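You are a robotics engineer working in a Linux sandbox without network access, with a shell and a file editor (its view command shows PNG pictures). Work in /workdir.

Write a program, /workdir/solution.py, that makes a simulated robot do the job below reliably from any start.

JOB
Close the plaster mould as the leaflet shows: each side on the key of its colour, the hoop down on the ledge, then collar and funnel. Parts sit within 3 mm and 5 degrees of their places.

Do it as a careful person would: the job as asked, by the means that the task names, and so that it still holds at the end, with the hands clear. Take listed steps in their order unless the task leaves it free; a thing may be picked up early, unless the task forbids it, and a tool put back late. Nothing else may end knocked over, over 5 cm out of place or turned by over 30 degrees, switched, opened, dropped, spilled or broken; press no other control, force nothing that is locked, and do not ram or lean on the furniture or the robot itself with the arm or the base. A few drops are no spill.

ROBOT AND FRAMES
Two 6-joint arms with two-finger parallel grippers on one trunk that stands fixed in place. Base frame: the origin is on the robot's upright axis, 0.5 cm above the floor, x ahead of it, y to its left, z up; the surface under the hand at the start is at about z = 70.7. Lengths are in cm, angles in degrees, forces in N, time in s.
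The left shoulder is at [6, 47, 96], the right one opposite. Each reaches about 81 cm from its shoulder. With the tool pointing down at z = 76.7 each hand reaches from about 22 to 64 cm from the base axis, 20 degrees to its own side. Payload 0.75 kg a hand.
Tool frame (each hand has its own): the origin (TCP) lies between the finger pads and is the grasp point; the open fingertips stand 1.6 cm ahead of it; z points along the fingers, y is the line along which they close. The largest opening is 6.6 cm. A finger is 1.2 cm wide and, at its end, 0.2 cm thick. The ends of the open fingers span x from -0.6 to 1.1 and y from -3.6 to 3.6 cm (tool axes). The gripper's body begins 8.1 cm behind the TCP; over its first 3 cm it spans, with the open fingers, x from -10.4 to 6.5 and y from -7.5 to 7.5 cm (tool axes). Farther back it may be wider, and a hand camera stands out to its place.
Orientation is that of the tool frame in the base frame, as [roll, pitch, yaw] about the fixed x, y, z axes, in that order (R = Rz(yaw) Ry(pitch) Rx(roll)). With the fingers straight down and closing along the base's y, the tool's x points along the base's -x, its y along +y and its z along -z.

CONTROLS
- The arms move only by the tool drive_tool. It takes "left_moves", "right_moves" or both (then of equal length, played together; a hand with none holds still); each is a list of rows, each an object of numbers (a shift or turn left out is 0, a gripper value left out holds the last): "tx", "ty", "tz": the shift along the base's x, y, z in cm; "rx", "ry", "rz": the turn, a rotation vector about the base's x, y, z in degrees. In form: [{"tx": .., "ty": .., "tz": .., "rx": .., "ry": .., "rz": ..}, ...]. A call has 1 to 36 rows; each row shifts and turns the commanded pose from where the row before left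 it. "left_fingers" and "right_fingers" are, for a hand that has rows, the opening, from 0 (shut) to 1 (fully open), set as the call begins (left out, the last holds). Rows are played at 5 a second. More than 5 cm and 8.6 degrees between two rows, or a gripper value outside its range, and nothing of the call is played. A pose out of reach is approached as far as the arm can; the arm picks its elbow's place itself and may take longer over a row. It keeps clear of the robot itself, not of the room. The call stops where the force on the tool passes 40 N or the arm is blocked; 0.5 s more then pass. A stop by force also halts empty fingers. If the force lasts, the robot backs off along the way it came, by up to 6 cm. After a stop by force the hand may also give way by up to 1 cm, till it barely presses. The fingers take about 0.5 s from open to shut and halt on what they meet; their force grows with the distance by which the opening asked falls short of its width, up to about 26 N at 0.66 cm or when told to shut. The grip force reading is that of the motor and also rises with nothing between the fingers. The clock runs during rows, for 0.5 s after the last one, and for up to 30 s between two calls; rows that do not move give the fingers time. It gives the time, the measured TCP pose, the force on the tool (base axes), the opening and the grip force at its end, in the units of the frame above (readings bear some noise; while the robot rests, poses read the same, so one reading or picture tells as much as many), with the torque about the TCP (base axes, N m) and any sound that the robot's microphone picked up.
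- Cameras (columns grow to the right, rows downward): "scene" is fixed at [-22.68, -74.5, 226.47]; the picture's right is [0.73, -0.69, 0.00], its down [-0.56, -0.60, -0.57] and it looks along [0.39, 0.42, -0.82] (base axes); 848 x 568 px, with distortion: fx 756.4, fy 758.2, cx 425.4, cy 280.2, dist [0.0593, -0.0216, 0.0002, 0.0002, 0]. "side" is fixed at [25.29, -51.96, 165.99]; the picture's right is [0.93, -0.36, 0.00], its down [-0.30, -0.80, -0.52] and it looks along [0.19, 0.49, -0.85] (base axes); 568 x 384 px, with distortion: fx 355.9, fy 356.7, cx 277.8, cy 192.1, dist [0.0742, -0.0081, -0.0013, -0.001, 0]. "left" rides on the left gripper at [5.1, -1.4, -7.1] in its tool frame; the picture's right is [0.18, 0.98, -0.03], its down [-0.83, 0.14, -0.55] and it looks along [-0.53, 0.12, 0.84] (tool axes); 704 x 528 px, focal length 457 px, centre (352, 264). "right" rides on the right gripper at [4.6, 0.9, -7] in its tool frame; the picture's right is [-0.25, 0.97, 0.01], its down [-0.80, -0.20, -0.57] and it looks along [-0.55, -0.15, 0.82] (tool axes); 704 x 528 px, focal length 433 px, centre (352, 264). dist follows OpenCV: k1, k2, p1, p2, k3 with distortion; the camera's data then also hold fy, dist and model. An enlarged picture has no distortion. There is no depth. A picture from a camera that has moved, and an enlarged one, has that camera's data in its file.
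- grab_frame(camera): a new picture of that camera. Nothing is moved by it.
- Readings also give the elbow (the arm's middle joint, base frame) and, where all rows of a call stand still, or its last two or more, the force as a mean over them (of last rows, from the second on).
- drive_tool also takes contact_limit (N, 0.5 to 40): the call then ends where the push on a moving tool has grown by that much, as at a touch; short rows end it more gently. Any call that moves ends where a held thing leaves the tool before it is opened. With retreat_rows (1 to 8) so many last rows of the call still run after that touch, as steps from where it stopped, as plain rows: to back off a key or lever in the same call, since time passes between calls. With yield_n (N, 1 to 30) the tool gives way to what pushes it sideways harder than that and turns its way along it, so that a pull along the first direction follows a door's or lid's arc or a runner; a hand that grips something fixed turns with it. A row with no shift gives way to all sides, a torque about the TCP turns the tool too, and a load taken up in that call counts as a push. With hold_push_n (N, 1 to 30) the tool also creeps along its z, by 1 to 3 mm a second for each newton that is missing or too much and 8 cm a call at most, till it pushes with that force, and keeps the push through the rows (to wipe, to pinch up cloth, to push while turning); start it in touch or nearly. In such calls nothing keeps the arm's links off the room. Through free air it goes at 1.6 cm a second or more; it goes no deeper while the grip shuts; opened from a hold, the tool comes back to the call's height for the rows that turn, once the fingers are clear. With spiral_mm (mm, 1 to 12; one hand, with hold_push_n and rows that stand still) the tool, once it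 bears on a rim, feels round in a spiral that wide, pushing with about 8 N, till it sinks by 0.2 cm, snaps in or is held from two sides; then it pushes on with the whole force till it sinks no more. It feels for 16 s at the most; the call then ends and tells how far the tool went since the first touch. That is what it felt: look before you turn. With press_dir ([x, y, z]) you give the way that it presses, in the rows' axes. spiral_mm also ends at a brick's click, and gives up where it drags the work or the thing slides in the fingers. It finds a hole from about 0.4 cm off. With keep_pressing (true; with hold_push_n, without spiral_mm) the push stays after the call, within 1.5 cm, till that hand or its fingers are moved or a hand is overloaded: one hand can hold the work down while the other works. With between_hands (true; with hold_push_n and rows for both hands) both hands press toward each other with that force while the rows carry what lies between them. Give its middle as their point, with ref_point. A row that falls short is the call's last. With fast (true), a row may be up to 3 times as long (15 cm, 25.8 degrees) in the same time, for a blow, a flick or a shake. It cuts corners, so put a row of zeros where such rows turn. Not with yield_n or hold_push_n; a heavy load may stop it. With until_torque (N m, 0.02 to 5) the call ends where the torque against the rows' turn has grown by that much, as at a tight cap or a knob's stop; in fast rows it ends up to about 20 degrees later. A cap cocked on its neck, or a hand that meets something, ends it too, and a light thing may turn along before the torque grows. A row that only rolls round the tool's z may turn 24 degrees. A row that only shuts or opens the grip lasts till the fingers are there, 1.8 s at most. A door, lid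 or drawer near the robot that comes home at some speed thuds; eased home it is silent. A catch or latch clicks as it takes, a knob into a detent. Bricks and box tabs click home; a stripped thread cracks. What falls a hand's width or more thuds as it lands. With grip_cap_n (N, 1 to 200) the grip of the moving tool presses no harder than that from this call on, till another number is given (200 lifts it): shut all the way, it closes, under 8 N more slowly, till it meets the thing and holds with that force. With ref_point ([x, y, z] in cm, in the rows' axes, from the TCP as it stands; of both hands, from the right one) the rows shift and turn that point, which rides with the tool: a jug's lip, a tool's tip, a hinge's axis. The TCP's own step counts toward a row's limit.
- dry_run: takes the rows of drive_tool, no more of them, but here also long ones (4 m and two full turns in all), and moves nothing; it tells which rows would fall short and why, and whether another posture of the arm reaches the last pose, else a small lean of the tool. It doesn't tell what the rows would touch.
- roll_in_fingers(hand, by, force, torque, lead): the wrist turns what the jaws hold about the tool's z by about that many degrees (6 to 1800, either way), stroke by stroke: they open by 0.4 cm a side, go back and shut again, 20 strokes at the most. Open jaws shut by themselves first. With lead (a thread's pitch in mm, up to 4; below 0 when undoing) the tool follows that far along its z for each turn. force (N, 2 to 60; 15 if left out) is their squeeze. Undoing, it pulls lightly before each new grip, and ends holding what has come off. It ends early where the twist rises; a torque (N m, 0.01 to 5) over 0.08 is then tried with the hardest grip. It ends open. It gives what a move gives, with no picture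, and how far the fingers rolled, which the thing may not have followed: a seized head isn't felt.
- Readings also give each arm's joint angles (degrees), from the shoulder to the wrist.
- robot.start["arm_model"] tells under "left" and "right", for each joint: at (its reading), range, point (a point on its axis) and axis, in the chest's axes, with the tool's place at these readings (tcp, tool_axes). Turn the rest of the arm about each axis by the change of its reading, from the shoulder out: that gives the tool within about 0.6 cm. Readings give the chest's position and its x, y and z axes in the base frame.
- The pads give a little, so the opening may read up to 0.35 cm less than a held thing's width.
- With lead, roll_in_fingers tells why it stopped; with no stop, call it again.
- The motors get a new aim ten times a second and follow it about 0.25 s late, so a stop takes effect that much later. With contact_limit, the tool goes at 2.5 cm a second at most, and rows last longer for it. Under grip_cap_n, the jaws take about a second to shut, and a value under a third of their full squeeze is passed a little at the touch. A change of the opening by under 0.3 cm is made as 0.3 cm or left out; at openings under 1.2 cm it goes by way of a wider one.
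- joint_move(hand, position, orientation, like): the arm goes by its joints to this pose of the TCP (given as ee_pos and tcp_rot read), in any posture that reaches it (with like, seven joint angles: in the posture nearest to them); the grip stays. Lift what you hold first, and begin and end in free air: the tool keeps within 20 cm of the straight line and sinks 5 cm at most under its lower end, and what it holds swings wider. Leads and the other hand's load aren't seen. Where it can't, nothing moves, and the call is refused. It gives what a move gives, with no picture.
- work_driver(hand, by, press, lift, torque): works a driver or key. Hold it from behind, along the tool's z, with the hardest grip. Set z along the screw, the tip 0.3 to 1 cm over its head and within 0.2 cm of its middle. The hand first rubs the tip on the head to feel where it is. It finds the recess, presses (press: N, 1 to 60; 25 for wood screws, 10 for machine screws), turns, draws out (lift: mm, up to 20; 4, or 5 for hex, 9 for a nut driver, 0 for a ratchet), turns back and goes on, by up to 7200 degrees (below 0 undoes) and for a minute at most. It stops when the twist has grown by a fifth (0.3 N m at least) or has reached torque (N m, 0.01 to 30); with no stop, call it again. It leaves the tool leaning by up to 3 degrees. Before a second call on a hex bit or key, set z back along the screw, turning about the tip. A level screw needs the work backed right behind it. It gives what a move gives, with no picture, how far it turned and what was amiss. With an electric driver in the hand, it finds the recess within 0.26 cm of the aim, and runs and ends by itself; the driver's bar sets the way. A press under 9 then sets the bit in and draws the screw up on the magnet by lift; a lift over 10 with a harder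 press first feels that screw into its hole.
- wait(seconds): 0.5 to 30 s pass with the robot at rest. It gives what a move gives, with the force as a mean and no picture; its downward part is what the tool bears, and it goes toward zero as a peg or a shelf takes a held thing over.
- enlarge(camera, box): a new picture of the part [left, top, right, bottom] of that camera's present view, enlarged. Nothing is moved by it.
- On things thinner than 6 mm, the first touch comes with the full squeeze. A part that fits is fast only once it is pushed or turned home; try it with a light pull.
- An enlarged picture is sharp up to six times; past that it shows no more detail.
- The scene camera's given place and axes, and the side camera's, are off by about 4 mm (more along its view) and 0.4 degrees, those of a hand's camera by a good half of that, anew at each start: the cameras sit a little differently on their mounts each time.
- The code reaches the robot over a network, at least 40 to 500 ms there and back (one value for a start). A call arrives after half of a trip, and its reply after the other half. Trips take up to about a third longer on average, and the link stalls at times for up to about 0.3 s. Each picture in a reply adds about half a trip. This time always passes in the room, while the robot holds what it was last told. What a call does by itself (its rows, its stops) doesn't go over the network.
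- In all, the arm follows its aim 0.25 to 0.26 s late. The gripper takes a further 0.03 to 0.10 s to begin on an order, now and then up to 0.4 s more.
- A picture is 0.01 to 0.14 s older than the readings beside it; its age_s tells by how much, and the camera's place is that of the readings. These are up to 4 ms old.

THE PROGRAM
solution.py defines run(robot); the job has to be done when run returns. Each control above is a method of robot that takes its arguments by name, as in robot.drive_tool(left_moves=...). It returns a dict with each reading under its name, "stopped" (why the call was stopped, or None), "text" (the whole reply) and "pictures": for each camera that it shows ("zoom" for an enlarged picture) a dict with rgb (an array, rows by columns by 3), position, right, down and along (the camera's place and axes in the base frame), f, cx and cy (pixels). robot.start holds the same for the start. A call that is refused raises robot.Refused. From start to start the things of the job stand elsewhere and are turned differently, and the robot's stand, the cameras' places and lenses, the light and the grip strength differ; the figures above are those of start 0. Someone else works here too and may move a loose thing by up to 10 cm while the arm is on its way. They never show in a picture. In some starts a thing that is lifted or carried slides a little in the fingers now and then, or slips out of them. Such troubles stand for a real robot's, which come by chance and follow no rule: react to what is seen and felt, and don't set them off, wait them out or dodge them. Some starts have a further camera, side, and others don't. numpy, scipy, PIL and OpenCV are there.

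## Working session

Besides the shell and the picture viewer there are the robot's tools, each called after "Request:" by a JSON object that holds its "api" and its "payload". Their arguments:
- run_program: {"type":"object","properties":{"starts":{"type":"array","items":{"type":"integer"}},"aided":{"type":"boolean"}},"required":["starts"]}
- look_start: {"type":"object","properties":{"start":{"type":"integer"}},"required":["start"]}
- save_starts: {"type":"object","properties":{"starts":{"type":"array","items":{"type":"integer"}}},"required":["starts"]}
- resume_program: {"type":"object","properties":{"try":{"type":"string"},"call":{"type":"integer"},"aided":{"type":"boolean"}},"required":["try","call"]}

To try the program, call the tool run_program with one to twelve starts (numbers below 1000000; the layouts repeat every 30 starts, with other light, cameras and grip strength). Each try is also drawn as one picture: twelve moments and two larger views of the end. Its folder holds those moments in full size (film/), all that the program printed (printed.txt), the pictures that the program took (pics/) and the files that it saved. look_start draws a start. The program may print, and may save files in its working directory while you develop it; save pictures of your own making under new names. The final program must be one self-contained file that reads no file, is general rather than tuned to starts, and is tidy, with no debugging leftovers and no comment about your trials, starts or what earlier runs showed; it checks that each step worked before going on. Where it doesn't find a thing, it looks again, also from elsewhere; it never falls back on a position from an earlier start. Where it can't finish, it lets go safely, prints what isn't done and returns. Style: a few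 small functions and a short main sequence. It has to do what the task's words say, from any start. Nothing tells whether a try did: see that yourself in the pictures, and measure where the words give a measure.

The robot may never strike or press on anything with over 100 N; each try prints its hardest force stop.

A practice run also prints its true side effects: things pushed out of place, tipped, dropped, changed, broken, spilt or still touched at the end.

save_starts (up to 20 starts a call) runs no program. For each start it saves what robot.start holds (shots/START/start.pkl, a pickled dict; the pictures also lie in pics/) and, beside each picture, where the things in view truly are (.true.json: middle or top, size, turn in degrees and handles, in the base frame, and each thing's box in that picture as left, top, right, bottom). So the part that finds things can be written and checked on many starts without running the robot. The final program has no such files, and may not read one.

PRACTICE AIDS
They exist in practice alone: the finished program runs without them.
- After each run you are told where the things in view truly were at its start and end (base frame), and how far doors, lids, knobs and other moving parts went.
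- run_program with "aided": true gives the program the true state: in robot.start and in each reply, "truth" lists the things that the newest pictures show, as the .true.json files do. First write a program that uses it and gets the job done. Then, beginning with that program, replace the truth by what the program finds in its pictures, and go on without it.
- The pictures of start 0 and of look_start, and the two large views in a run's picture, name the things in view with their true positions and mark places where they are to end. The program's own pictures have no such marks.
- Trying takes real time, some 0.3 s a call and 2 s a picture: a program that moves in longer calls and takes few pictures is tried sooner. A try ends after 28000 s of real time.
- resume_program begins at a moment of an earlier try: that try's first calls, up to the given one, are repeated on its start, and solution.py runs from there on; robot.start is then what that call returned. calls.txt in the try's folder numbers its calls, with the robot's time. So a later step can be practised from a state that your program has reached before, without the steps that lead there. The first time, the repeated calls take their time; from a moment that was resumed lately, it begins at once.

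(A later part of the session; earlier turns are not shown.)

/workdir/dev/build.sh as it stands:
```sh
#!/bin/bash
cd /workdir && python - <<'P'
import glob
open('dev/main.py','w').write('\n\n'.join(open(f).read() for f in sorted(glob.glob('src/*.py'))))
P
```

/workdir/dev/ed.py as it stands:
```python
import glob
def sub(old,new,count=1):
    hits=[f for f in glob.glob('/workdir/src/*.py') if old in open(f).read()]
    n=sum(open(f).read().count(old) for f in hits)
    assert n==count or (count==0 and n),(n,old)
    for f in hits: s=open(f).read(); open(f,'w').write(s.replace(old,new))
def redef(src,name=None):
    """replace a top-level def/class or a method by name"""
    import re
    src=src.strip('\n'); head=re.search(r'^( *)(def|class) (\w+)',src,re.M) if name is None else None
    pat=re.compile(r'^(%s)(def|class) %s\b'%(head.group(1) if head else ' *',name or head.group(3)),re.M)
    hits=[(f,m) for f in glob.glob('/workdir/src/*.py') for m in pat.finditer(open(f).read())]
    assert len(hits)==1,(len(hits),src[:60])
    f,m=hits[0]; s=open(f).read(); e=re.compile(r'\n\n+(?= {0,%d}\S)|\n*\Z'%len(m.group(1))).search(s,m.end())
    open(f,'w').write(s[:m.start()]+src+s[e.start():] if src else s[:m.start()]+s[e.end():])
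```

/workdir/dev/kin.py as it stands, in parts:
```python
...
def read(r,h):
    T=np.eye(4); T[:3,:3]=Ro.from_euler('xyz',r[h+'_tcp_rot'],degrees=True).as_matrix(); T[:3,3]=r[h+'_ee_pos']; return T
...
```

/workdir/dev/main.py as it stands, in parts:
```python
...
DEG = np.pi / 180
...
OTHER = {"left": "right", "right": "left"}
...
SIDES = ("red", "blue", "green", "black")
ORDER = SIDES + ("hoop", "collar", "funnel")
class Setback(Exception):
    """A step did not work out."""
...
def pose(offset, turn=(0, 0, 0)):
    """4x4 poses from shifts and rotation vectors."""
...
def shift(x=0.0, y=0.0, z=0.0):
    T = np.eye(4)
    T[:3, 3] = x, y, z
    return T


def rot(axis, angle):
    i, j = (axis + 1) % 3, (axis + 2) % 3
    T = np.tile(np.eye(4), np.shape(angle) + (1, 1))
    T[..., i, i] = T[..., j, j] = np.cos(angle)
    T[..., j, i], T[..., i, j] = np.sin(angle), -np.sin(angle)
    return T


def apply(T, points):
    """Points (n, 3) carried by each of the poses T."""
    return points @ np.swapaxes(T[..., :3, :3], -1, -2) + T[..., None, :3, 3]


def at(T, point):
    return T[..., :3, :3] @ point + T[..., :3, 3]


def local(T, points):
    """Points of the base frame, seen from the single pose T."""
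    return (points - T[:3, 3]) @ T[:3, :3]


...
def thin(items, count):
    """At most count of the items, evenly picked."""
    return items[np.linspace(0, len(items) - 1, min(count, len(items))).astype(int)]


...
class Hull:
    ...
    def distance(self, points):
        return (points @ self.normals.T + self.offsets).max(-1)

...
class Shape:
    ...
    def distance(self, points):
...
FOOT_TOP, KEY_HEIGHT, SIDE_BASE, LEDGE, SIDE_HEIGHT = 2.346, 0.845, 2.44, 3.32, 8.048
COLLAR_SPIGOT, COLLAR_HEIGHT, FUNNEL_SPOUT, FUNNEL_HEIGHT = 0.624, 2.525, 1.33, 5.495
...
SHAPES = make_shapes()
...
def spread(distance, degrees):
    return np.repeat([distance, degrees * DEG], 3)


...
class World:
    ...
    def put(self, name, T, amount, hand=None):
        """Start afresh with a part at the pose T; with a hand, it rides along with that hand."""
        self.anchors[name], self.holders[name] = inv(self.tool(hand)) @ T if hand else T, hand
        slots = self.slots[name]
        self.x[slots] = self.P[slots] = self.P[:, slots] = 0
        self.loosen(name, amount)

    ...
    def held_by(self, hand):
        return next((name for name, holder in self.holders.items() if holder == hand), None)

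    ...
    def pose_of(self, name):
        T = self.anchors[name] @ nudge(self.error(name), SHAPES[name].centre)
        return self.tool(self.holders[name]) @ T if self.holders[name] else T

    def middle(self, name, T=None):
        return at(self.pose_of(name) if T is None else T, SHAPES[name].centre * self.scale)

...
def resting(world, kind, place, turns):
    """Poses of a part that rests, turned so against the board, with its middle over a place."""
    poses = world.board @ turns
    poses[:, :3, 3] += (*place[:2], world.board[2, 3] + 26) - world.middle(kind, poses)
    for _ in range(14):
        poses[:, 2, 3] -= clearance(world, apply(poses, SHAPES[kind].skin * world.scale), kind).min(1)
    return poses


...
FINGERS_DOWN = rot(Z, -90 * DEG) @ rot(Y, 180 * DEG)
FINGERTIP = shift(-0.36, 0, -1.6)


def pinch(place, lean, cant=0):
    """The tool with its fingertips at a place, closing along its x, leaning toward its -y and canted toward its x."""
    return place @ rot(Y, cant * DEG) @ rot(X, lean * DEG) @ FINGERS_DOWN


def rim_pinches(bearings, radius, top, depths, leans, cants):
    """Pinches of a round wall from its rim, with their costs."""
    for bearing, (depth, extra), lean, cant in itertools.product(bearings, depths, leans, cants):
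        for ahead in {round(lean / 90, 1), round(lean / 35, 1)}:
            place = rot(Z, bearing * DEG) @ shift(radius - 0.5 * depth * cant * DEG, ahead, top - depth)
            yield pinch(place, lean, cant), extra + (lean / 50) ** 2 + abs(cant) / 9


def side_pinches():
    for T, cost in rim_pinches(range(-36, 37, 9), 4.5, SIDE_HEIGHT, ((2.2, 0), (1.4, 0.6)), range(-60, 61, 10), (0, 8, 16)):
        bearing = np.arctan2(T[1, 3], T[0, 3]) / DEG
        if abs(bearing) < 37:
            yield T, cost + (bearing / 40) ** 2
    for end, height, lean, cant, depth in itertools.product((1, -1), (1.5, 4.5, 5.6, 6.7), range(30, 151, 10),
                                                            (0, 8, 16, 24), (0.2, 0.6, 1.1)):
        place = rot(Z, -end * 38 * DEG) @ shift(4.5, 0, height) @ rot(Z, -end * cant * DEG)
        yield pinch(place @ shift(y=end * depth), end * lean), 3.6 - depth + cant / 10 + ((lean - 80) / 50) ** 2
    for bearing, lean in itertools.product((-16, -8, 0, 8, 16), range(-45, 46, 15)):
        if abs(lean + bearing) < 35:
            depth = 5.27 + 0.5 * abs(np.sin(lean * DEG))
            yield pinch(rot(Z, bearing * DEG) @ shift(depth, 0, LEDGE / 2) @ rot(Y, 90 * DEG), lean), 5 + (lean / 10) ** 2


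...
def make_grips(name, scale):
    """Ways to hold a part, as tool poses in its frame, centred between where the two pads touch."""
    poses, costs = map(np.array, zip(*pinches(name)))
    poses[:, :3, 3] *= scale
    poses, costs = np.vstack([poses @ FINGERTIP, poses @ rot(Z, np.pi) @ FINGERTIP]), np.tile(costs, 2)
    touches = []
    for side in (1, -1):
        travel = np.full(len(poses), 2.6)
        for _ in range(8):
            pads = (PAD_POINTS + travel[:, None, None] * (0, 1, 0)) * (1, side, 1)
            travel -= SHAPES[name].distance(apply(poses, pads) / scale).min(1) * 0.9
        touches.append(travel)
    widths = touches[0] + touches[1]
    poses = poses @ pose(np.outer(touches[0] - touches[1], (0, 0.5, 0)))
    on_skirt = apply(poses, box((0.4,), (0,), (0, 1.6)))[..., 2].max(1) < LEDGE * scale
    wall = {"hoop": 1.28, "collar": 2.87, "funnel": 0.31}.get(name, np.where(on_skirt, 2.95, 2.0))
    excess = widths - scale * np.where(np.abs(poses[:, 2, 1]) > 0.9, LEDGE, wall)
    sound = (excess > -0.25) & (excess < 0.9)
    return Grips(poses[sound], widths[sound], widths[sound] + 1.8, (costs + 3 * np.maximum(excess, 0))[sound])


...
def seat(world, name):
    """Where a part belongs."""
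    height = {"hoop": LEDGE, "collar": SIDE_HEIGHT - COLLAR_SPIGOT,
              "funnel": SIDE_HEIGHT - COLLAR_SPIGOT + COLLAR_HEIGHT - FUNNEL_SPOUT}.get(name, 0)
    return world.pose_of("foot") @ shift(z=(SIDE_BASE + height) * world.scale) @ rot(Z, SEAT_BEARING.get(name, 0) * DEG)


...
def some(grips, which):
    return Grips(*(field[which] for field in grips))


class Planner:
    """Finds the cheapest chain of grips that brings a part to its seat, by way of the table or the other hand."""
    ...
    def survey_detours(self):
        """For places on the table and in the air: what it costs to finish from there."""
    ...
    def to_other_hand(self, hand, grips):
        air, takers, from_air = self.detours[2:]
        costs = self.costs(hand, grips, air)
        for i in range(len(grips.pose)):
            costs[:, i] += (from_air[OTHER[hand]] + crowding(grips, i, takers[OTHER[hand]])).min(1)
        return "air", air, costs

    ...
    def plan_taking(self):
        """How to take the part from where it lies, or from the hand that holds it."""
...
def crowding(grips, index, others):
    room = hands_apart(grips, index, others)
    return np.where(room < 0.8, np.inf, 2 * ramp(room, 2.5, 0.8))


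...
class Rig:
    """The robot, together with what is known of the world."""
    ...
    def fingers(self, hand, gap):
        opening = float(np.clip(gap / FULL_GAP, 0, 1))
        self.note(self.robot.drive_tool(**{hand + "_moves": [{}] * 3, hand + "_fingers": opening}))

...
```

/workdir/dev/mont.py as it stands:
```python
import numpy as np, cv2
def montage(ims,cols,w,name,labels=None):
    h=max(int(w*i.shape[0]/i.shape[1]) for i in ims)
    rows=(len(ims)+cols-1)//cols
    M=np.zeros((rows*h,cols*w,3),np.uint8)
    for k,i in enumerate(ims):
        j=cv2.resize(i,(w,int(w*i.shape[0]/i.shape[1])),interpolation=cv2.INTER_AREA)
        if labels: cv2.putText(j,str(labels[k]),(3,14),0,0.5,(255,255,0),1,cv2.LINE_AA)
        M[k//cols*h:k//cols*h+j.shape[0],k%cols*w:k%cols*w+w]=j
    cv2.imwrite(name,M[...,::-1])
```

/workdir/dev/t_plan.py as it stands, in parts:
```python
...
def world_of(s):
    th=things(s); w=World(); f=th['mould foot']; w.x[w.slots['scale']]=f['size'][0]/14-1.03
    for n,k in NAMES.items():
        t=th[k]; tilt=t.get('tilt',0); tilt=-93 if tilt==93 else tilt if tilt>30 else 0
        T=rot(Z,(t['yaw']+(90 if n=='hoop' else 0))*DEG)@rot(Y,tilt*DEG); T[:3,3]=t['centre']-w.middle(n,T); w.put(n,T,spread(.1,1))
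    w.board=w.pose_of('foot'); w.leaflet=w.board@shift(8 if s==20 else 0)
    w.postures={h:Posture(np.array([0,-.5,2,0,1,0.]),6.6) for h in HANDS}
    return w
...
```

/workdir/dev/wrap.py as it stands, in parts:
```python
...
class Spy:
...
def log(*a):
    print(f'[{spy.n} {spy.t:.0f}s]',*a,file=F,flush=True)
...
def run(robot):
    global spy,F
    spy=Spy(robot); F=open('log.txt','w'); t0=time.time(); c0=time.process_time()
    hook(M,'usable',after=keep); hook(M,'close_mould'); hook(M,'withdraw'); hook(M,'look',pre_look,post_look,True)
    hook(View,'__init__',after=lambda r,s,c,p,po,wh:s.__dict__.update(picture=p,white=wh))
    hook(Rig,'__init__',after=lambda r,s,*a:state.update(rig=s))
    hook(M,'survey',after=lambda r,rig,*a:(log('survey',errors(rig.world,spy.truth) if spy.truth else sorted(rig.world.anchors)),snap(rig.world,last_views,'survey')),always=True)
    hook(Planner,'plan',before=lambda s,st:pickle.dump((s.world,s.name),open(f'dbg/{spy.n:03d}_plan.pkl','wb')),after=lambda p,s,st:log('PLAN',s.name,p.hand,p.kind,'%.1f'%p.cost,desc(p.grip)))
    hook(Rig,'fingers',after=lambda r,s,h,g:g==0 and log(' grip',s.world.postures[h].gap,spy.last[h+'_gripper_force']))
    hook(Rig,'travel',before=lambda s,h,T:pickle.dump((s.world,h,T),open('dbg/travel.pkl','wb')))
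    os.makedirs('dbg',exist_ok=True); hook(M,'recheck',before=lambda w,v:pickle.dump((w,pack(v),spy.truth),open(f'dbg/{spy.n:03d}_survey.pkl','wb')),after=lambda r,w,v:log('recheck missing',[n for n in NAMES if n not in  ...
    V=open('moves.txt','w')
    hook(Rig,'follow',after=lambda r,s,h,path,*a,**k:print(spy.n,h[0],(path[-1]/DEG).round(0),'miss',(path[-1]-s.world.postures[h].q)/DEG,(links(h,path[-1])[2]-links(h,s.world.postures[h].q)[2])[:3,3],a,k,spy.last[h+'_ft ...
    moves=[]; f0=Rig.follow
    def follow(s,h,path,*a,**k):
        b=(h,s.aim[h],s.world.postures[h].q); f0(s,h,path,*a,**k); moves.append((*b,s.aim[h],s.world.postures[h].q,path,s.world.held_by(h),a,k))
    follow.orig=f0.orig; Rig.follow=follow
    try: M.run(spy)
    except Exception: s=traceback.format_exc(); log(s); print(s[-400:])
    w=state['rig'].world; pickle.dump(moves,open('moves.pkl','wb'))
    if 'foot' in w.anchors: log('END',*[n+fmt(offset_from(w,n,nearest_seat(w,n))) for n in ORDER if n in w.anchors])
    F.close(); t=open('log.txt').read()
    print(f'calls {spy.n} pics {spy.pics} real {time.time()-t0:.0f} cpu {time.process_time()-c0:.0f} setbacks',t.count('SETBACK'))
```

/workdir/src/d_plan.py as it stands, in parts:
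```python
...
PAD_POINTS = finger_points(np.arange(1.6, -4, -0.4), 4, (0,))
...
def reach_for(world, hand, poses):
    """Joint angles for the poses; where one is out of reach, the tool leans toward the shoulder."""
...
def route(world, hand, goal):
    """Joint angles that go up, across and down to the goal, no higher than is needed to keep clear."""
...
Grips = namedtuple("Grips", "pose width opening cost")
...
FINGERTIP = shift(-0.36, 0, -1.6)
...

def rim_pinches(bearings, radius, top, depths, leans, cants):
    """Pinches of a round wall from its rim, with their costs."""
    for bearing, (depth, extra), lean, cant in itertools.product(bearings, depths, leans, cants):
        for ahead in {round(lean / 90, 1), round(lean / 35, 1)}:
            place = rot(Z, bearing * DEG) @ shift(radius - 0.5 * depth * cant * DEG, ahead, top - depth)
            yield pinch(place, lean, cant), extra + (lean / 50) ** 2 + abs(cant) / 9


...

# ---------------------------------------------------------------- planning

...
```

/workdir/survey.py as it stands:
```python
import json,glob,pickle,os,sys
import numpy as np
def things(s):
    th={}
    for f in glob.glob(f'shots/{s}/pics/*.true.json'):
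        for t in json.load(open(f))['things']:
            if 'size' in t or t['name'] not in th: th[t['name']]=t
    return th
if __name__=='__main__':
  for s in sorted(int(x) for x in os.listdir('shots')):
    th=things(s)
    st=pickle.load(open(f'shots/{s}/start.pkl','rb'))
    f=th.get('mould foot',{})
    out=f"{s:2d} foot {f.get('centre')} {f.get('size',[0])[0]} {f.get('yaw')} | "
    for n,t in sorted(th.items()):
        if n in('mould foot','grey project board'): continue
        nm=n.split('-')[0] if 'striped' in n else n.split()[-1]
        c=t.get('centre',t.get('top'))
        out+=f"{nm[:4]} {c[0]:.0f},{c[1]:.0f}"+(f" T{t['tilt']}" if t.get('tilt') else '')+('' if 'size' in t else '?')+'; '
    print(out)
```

```bash
cd /workdir && export OMP_NUM_THREADS=1 OPENBLAS_NUM_THREADS=1; python - <<'P'
import sys; sys.path.insert(0,'dev')
from ed import *
redef('''
def ring_pinches(top, bottom):
    """Pinches of a ring from its top rim and from its bottom rim; each is (radius, height, depth)."""
    for (radius, height, depth), turn, extra in ((top, np.eye(4), 0), (bottom, rot(X, np.pi), 2)):
        depths = (depth, extra), (depth - 0.45, extra + 0.6)
        for T, cost in rim_pinches(range(0, 360, 15), radius, height, depths, range(-60, 61, 10), (0,)):
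            yield turn @ T, cost


def pinches(name):
    if name == "side":
        return side_pinches()
    if name == "hoop":
        return ((pinch(rot(Z, bearing * DEG) @ shift(0, lean / 110 - 7.7, 0.35 + abs(lean) / 150), lean),
                 ((lean - 30) / 35) ** 2) for bearing in (90, 270) for lean in range(-30, 76, 5))
    if name == "collar":
        return ring_pinches((3.9, COLLAR_HEIGHT, 1.4), (3.9, 0, 2.0))
    return ring_pinches((4.35, FUNNEL_HEIGHT, 1.1), (2.15, 0, 1.1))
''','pinches')
sub("    for _ in range(8):\n        if attempt","    for _ in range(14):\n        if attempt")
P
dev/build.sh; cat > /tmp/t.py <<'P'
import sys; sys.path.insert(0,'dev')
from t_why import *
rng=np.random.default_rng(0)
for s,n,tilt in eval(sys.argv[1]):
    w=world_of(s)
    for k in ORDER[:ORDER.index(n)]: w.put(k,seat(w,k),spread(.1,1))
    P=Planner(w,n); P.survey_detours(); out=f'{s} {n} {tilt}:'; t=time.time(); k=0
    while k<14:
        p=at(w.board,np.array([rng.uniform(-35,35),rng.uniform(-20,11),0])); T=resting(w,n,p,(rot(Z,rng.uniform(0,7))@rot(Y,tilt*DEG))[None])[0]
        T0=resting(w,n,at(w.board,np.array([-60.,0,0])),rot(Y,tilt*DEG)[None])[0]
        if w.middle(n,T)[2]>w.middle(n,T0)[2]+1.2: continue
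        k+=1; w.put(n,T,spread(.1,1))
        try: pl=P.plan_taking(); out+=f' {pl.cost:.0f}{pl.kind[0]}'
        except Setback: out+=' --(%d,%d)'%tuple(local(w.board,p)[:2])
    print(out,'%.0fs'%(time.time()-t),flush=True)
P
(python /tmp/t.py "[(3,'collar',180),(3,'funnel',180),(3,'funnel',58),(15,'funnel',58),(3,'hoop',0),(15,'hoop',0)]" & python /tmp/t.py "[(3,'red',-93),(3,'red',98),(15,'green',-93),(15,'green',98)]"; wait)
```

```text
3 red -93: --(9,-11) --(-33,5) --(-29,5) --(-11,-15) --(21,8) --(-32,2) --(-33,2) --(-30,6) --(4,-11) --(10,-11) --(5,-13) --(1,-17) --(4,-19) --(15,-17) 1s
3 red 98: --(10,8) 12s 11s 15a 13s 7s 23a 6s 8s 11s 6s 15a 9s 7s 19s
15 green -93: --(-22,-10) --(-24,-19) --(18,0) --(15,-4) --(19,5) --(-24,-13) --(0,-13) --(-15,2) --(-13,-12) --(-16,6) --(12,-2) --(-26,-17) --(-10,-13) --(20,-1) 1s
15 green 98: 13t 13t 15a 14t 14t 7s 6s 15a 13a 13s 18t 13t 20t 13t 25s
3 collar 180: 11a 17a 11a 18a 17a 17a 11a 11a 12a 17a 18a 17a 17a 19a 557s
Still running in the background as job /tmp/bash_jobs.1000/91c659fb4199 (pid 5432).
```

```bash
cd /workdir && kill -- -$(cat /tmp/bash_jobs.1000/91c659fb4199/pid); export OMP_NUM_THREADS=1 OPENBLAS_NUM_THREADS=1; python - <<'P'
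import sys; sys.path.insert(0,'dev')
from ed import *
sub("depth = 5.27 + 0.5","depth = 5.62 + 0.5")
sub('''    poses = poses @ pose(np.outer(touches[0] - touches[1], (0, 0.5, 0)))
''','''    by_ledge = np.abs(poses[:, 2, 1]) > 0.9
    poses = poses @ pose(np.outer(touches[0] - touches[1], (0, 0.5, 0)) + np.outer(by_ledge, (0, 0, LEDGE_PRESS)))
''')
sub("np.where(np.abs(poses[:, 2, 1]) > 0.9, LEDGE, wall)","np.where(by_ledge, LEDGE, wall)")
sub('''FINGERTIP = shift(-0.36, 0, -1.6)
''','''FINGERTIP = shift(-0.36, 0, -1.6)
LEDGE_PRESS = 0.35  # the ledge is so shallow that the fingertips must rest on the side to catch it
''')
sub('''        costs = self.costs(hand, grips, air)
        for i in range(len(grips.pose)):
            costs[:, i] += (from_air[OTHER[hand]] + crowding(grips, i, takers[OTHER[hand]])).min(1)
''','''        tried = thin(np.argsort(grips.cost), 100)
        costs = np.full((len(air), len(grips.cost)), np.inf)
        costs[:, tried] = self.costs(hand, some(grips, tried), air)
        for i in tried:
            costs[:, i] += (from_air[OTHER[hand]] + crowding(grips, i, takers[OTHER[hand]])).min(1)
''')
P
dev/build.sh; sed -i 's/k<14/k<8/' /tmp/t.py
(timeout 500 python /tmp/t.py "[(3,'funnel',180),(3,'funnel',58),(15,'funnel',58),(3,'collar',180)]" & timeout 500 python /tmp/t.py "[(3,'red',-93),(15,'green',-93),(3,'hoop',0),(15,'hoop',0)]"; wait)
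```

```text
3 red -93: 21a 19a 19a 15a --(21,8) 15a 17a 19a 6s
15 green -93: 26a 20a --(-14,-1) 24a 14a 20a 14a 14a 5s
3 hoop 0: 2s 2s 6s 4s 1s 1s 0s 3s 0s
15 hoop 0: 6s 12a 5s --(17,6) 14t 13t 5s 6s 1s
3 funnel 180: 10a 15a 10a 10a 16a 15a 15a 10a 116s
3 funnel 58: 4s --(15,-3) 3s 1s --(-18,7) 1s 4s 2s 1s
15 funnel 58: 1s 5s 4s 1s 1s 3s --(25,10) 7s 1s
3 collar 180: 14a 17a 17a 17a 17a 11a 17a 17a 81s
```

```bash
cd /workdir && export OMP_NUM_THREADS=1 OPENBLAS_NUM_THREADS=1; python - <<'P'
import re
s=open('src/d_plan.py').read()
a=s.index('def rim_pinches'); b=s.index('# ---------------------------------------------------------------- planning')
s=s[:a]+'''def rim_pinches(radius, top, wall, depths, bearings=range(0, 360, 15), cants=(0,), extra=0, flipped=False):
    """(pose, cost, width) of pinches of a round wall from its rim; the first depth is the better."""
    for bearing, depth, lean, cant in itertools.product(bearings, depths, range(-60, 61, 10), cants):
        for ahead in {round(lean / 90, 1), round(lean / 35, 1)}:
            place = rot(Z, bearing * DEG) @ shift(radius - 0.5 * depth * cant * DEG, ahead, top - depth)
            cost = extra + 0.6 * (depth < depths[0]) + (lean / 50) ** 2 + abs(cant) / 9
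            yield rot(X, np.pi * flipped) @ pinch(place, lean, cant), cost, wall


def side_pinches():
    """A side is held by its top rim, by one of its ends, or between its ledge and its bottom."""
    for T, cost, wall in rim_pinches(4.5, SIDE_HEIGHT, 2.0, (2.2, 1.4), range(-36, 37, 9), (0, 8, 16)):
        bearing = np.arctan2(T[1, 3], T[0, 3]) / DEG
        if abs(bearing) < 37:
            yield T, cost + (bearing / 40) ** 2, wall
    for end, height, lean, cant, depth in itertools.product((1, -1), (1.5, 4.5, 5.6, 6.7), range(30, 151, 10),
                                                            (0, 8, 16, 24), (0.2, 0.6, 1.1)):
        place = rot(Z, -end * 38 * DEG) @ shift(4.5, 0, height) @ rot(Z, -end * cant * DEG) @ shift(y=end * depth)
        yield pinch(place, end * lean), 3.6 - depth + cant / 10 + ((lean - 80) / 50) ** 2, 2.0 + 0.95 * (height < LEDGE)
    for bearing, lean in itertools.product((-16, -8, 0, 8, 16), range(-45, 46, 15)):
        if abs(lean + bearing) < 35:
            place = rot(Z, bearing * DEG) @ shift(5.62 + 0.5 * abs(np.sin(lean * DEG)), 0, LEDGE / 2) @ rot(Y, 90 * DEG)
            yield pinch(place, lean), 5 + (lean / 10) ** 2 + abs(bearing) / 16, LEDGE


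def pinches(name):
    if name == "side":
        return list(side_pinches())
    if name == "hoop":
        ears = [(pinch(rot(Z, bearing * DEG) @ shift(0, lean / 110 - 7.7, 0.35 + abs(lean) / 150), lean),
                 ((lean - 30) / 35) ** 2, 1.28) for bearing in (90, 270) for lean in range(-30, 76, 5)]
        return [*ears, *rim_pinches(5.82, 1.67, 0.47, (1.2,), extra=4)]
    if name == "collar":
        return [*rim_pinches(3.9, COLLAR_HEIGHT, 2.87, (1.4, 0.9)),
                *rim_pinches(3.9, 0, 2.87, (2.0,), extra=2, flipped=True)]
    return [*rim_pinches(4.35, FUNNEL_HEIGHT, 0.31, (1.1, 0.7), cants=(0, 20, 35)),
            *rim_pinches(2.15, 0, 0.21, (1.1,), extra=2, flipped=True)]


@lru_cache
def make_grips(name, scale):
    """Ways to hold a part, as tool poses in its frame, centred between where the two pads touch."""
    poses, costs, walls = map(np.array, zip(*pinches(name) * 2))
    poses[:, :3, 3] *= scale
    poses = poses @ rot(Z, np.repeat([0, np.pi], len(poses) // 2)) @ FINGERTIP
    touches = []
    for side in (1, -1):
        travel = np.minimum(walls / 2 + 1.5, 2.6)
        for _ in range(8):
            pads = (PAD_POINTS + travel[:, None, None] * (0, 1, 0)) * (1, side, 1)
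            travel -= SHAPES[name].distance(apply(poses, pads) / scale).min(1) * 0.9
        touches.append(travel)
    widths = touches[0] + touches[1]
    poses = poses @ pose(np.outer(touches[0] - touches[1], (0, 0.5, 0)) + np.outer(walls == LEDGE, (0, 0, LEDGE_PRESS)))
    excess = widths - scale * walls
    sound = (excess > -0.25) & (excess < 0.9)
    return Grips(poses[sound], widths[sound], widths[sound] + 1.8, (costs + 3 * np.maximum(excess, 0))[sound])


'''+s[b:]
open('src/d_plan.py','w').write(s)
w=open('dev/wrap.py').read()
w=w.replace('''    try: M.run(spy)
''','''    if os.path.exists('/workdir/dev/inject.txt'):
        rng=np.random.default_rng(int(robot.start['left_ee_pos'][0]*100)); todo=set(rng.choice(SIDES,1))|set(rng.choice(ORDER[4:],2,replace=False)); tr=Rig.travel
        def travel(s,h,T):
            n=s.world.held_by(h)
            if n not in todo: return tr(s,h,T)
            todo.remove(n); path=route(s.world,h,reach_for(s.world,h,T[None])[0]); s.follow(h,path[:int(len(path)*rng.uniform(.25,.8))],2.5)
            log('SETBACK INJECT',n,local(s.world.board,s.world.middle(n))); s.fingers(h,6.6); s.fingers(h,0); raise Setback('injected drop '+n)
        travel.orig=tr.orig; Rig.travel=travel
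    try: M.run(spy)
''')
open('dev/wrap.py','w').write(w)
P
dev/build.sh; touch dev/inject.txt
(timeout 500 python /tmp/t.py "[(3,'funnel',58),(15,'funnel',58),(3,'funnel',58),(15,'funnel',58)]" & timeout 500 python /tmp/t.py "[(3,'red',-93),(15,'hoop',0),(15,'hoop',0)]"; wait)
```

```text
3 red -93: 22a 22a 22a 22a --(21,8) 22a 22a 22a 6s
15 hoop 0: 9s 6s 13t 5s 6s 12a 9t 9t 3s
15 hoop 0: 12a 5s 5s 6s 13t 18a 5s 14t 3s
3 funnel 58: 4s 1s 4s 4s 1s 2s 1s 4s 4s
15 funnel 58: 2s 10s 1s 4s --(-18,7) 4s 1s 1s 3s
3 funnel 58: 1s 3s 1s 4s 4s 4s 4s 3s 3s
15 funnel 58: 5s --(21,8) 5s 4s 1s 7s 7s 5s 2s
```

```bash
cd /workdir && export OMP_NUM_THREADS=1 OPENBLAS_NUM_THREADS=1; python - <<'P'
import sys; sys.path.insert(0,'dev')
from t_why import *
w=world_of(3); n='red'; P=Planner(w,n); G=P.grips; k=np.flatnonzero(np.abs(G.pose[:,2,1])>.9); print(len(G.cost),G.cost[k],G.width[k])
w.put(n,resting(w,n,at(w.board,np.array([5.,-17,0])),rot(Y,-93*DEG)[None])[0],spread(.1,1))
p=P.plan_taking(); print(p.cost,p.grip.cost,p.hand,[v.min() for v in P.detours[4].values()])
print(P.costs('left',some(G,k),w.pose_of(n)[None]))
P
```

```text
3662 [ 8.34  6.04  8.34 15.09 26.34  7.84  5.54  7.84 14.59 14.09  7.34  5.04  7.34 14.09 14.59  7.84  5.54  7.84 26.34 15.09  8.34  6.04  8.34  8.34  6.04  8.34 15.09 26.34  7.84  5.54  7.84 14.59 14.09
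  7.34  5.04  7.34 14.09 14.59  7.84  5.54  7.84 26.34 15.09  8.34  6.04  8.34] [3.62 3.6  3.62 3.62 3.62 3.62 3.6  3.62 3.62 3.62 3.62 3.6  3.62 3.62 3.62 3.62 3.6  3.62 3.62 3.62 3.62 3.6  3.62 3.62 3.6  3.62 3.62 3.62 3.62 3.6  3.62 3.62 3.62 3.62 3.6  3.62 3.62 3.62 3.62
 3.6  3.62 3.62 3.62 3.62 3.6  3.62]
22.121223434802644 5.708863304668482 left [np.float64(16.035282699273864), np.float64(16.01123732897931)]
[[0.35 0.02 1.49  inf  inf 3.85 0.17 0.01 2.37  inf  inf 1.07 0.08 0.    inf  inf  inf 0.4   inf  inf  inf  inf  inf 0.46 0.03 0.   0.    inf  inf 0.23 0.01 0.    inf  inf 1.76 0.11 0.01  inf  inf
   inf 0.54  inf  inf  inf  inf  inf]]
```

```bash
cd /workdir && export OMP_NUM_THREADS=1 OPENBLAS_NUM_THREADS=1; (timeout 550 python dev/t_plan.py $(seq 0 2 28) > /tmp/a.txt & timeout 550 python dev/t_plan.py $(seq 1 2 29) >/tmp/b.txt; wait); sort -n /tmp/a.txt /tmp/b.txt | sed -E 's/\|(red|blue|gree|blac|hoop|coll|funn) /|/g; s/TABLE/T/g'
```

```text
0: |red(3756) 5.9 rL10>T rL30 |blue(3756) 5.7 lL10>T lL20 |gree(3756) 2.5 lL13/C8 |blac(3756) 3.9 rL31/C8 |hoop(898) 2.6 lL35 |coll(1968) 1.5 rL30 |funn(6096) 1.2 rL30 28s
1: |0.9 rL20 |6.8 lL30>T lL40 |13.3 lL60>T rL50 |1.3 rL20 |4.9 lL10>T lL40 |0.6 rL20 |0.4 rL20 33s
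2: |9.3 rL0>T rL60 |7.7 lL10>T lL40 |4.6 lL25/C16 |9.1 rL10>T lL40 |10.8 lL50>T rL50 |5.6 rL50 |3.8 rL50 40s
3: |9.1 rL10>T rL50 |1.4 lL30 |9.9 rL30>T lL30 |1.5 lL30 |0.6 lL35 |5.0 rL50 |4.2 rL50 25s
4: |0.3 rL0 |2.7 rL30 |5.8 lL20>T rL20 |5.6 lL20>T rL10 |5.6 lL15>T rL30 |0.3 rL10 |0.2 rL0 42s
5: |1.8 rL40 |13.3 rL90/C90>AIR lL30 |1.0 rL30 |8.3 rL20>T lL30 |0.0 lL30 |1.4 rL30 |0.8 rL30 31s
6: |5.7 rL0>T rL40 |6.6 rL20>T lL40 |6.6 rL20>T rL40 |1.5 lL30 |0.9 lL35 |1.7 rL40 |1.2 rL40 45s
7: |2.1 lL40 |5.7 lL40 |11.3 lL80>T lL30 |0.4 lL10 |0.0 lL30 |7.8 rL40>T lL20 |5.3 rL30>T lL20 60s
8: |1.3 rL10 |8.3 rL0>T lL40 |4.4 rL60 |10.6 lL31/C8>T rL10 |2.8 lL50 |0.7 rL20 |0.4 rL20 30s
9: |1.0 rL30 |1.4 lL10 |1.2 lL10 |3.1 rL30 |0.0 lL35 |1.3 rL30 |0.7 rL30 4s
10: |5.2 lL60 |6.6 rL10>T lL10 |0.9 rL20 |0.4 lL10 |0.0 lL30 |0.8 rL20 |0.5 rL30 16s
11: |9.6 rL10>T lL60 |1.0 lL30 |0.9 lL10 |7.1 lL10>T lL20 |0.9 lL15 |8.2 rL40>T lL30 |5.4 rL30>T lL20 69s
12: |9.6 lL10>T rL60 |0.5 lL10 |3.1 rL60 |10.5 rL50>T lL30 |0.0 lL30 |6.8 rL20>T lL30 |4.9 rL50 41s
13: |0.4 rL10 |0.8 lL20 |0.4 rL10 |0.3 rL0 |0.0 lL25 |0.3 rL10 |0.2 rL0 8s
14: |5.4 rL10>T rL20 |14.9 rL90/C90>AIR lL20 |1.3 lL10 |2.6 rL30 |0.5 lL25 |1.4 rL30 |0.7 rL30 30s
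15: |7.8 rL10>T rL40 |10.7 lL40>T lL60 |7.6 lL20>T rL50 |5.0 rL34/C16 |9.9 lL15>T lL55 |1.8 rL40 |1.2 rL40 40s
16: |23.6 rL90/C90>AIR lL10>T rL60 |8.1 lL52/C16 |4.4 lL25/C16 |10.4 rL40>T lL40 |1.4 lL35 |8.4 rL20>T lL40 |7.2 rL20>T lL50 73s
17: |8.4 lL10>T rL50 |2.0 lL40 |7.2 rL20>T rL40 |1.0 lL20 |0.1 lL30 |2.3 rL40 |1.9 rL50 27s
18: |1.7 rL30 |0.9 lL20 |1.2 lL20 |7.1 rL20>T lL30 |0.0 lL35 |1.7 rL40 |1.2 rL40 17s
19: |2.1 rL50 |5.6 lL80 |2.8 rL50 |7.6 lL40 |0.7 lL35 |4.6 rL50 |2.1 rL50 14s
20: |1.1 rL20 |1.2 lL30 |13.7 lL90>AIR rL20 |7.4 lL40>T rL20 |0.2 lL30 |0.7 rL20 |0.3 rL20 33s
21: |1.7 rL40 |6.3 rL10>T lL40 |4.0 lL31/C8 |2.8 lL30 |2.8 lL50 |1.8 rL40 |1.9 rL50 15s
22: |5.2 lL0>T rL20 |3.2 lL10 |0.4 rL10 |0.3 rL0 |0.6 lL25 |0.3 rL10 |0.2 rL0 22s
23: |0.4 rL10 |6.3 rL0>T rL40 |0.7 rL10 |1.3 lL30 |0.0 lL30 |0.3 rL0 |0.2 rL0 19s
24: |0.8 rL20 |2.5 lL30 |1.4 lL20 |1.8 rL20 |0.0 lL30 |0.7 rL20 |0.6 rL20 4s
25: |7.1 lL10>T rL20 |0.5 lL10 |0.8 rL20 |13.7 rL90/C90>AIR lL10 |0.0 lL30 |0.7 rL20 |0.6 rL20 28s
26: |10.3 rL50>T rL20 |5.9 rL60 |12.9 lL100>AIR rL20 |1.7 rL20 |6.2 lL20>T rL40 |0.7 rL20 |0.3 rL20 31s
27: |1.0 rL20 |1.3 lL30 |4.1 lL21/C8 |5.4 rL30 |1.0 lL40 |1.0 rL20 |0.6 rL30 3s
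28: |2.8 rL40 |10.0 lL30>T lL50 |7.9 lL10>T rL40 |12.0 rL30>T rL25/C16 |9.4 lL20>AIR rL40 |1.7 rL40 |1.1 rL40 39s
29: |8.0 lL20>T rL50 |8.0 rL10>T lL50 |5.1 rL60 |20.4 lL90/C90>AIR rL13/C8 |0.7 lL40 |1.4 rL30 |0.6 rL30 38s
```

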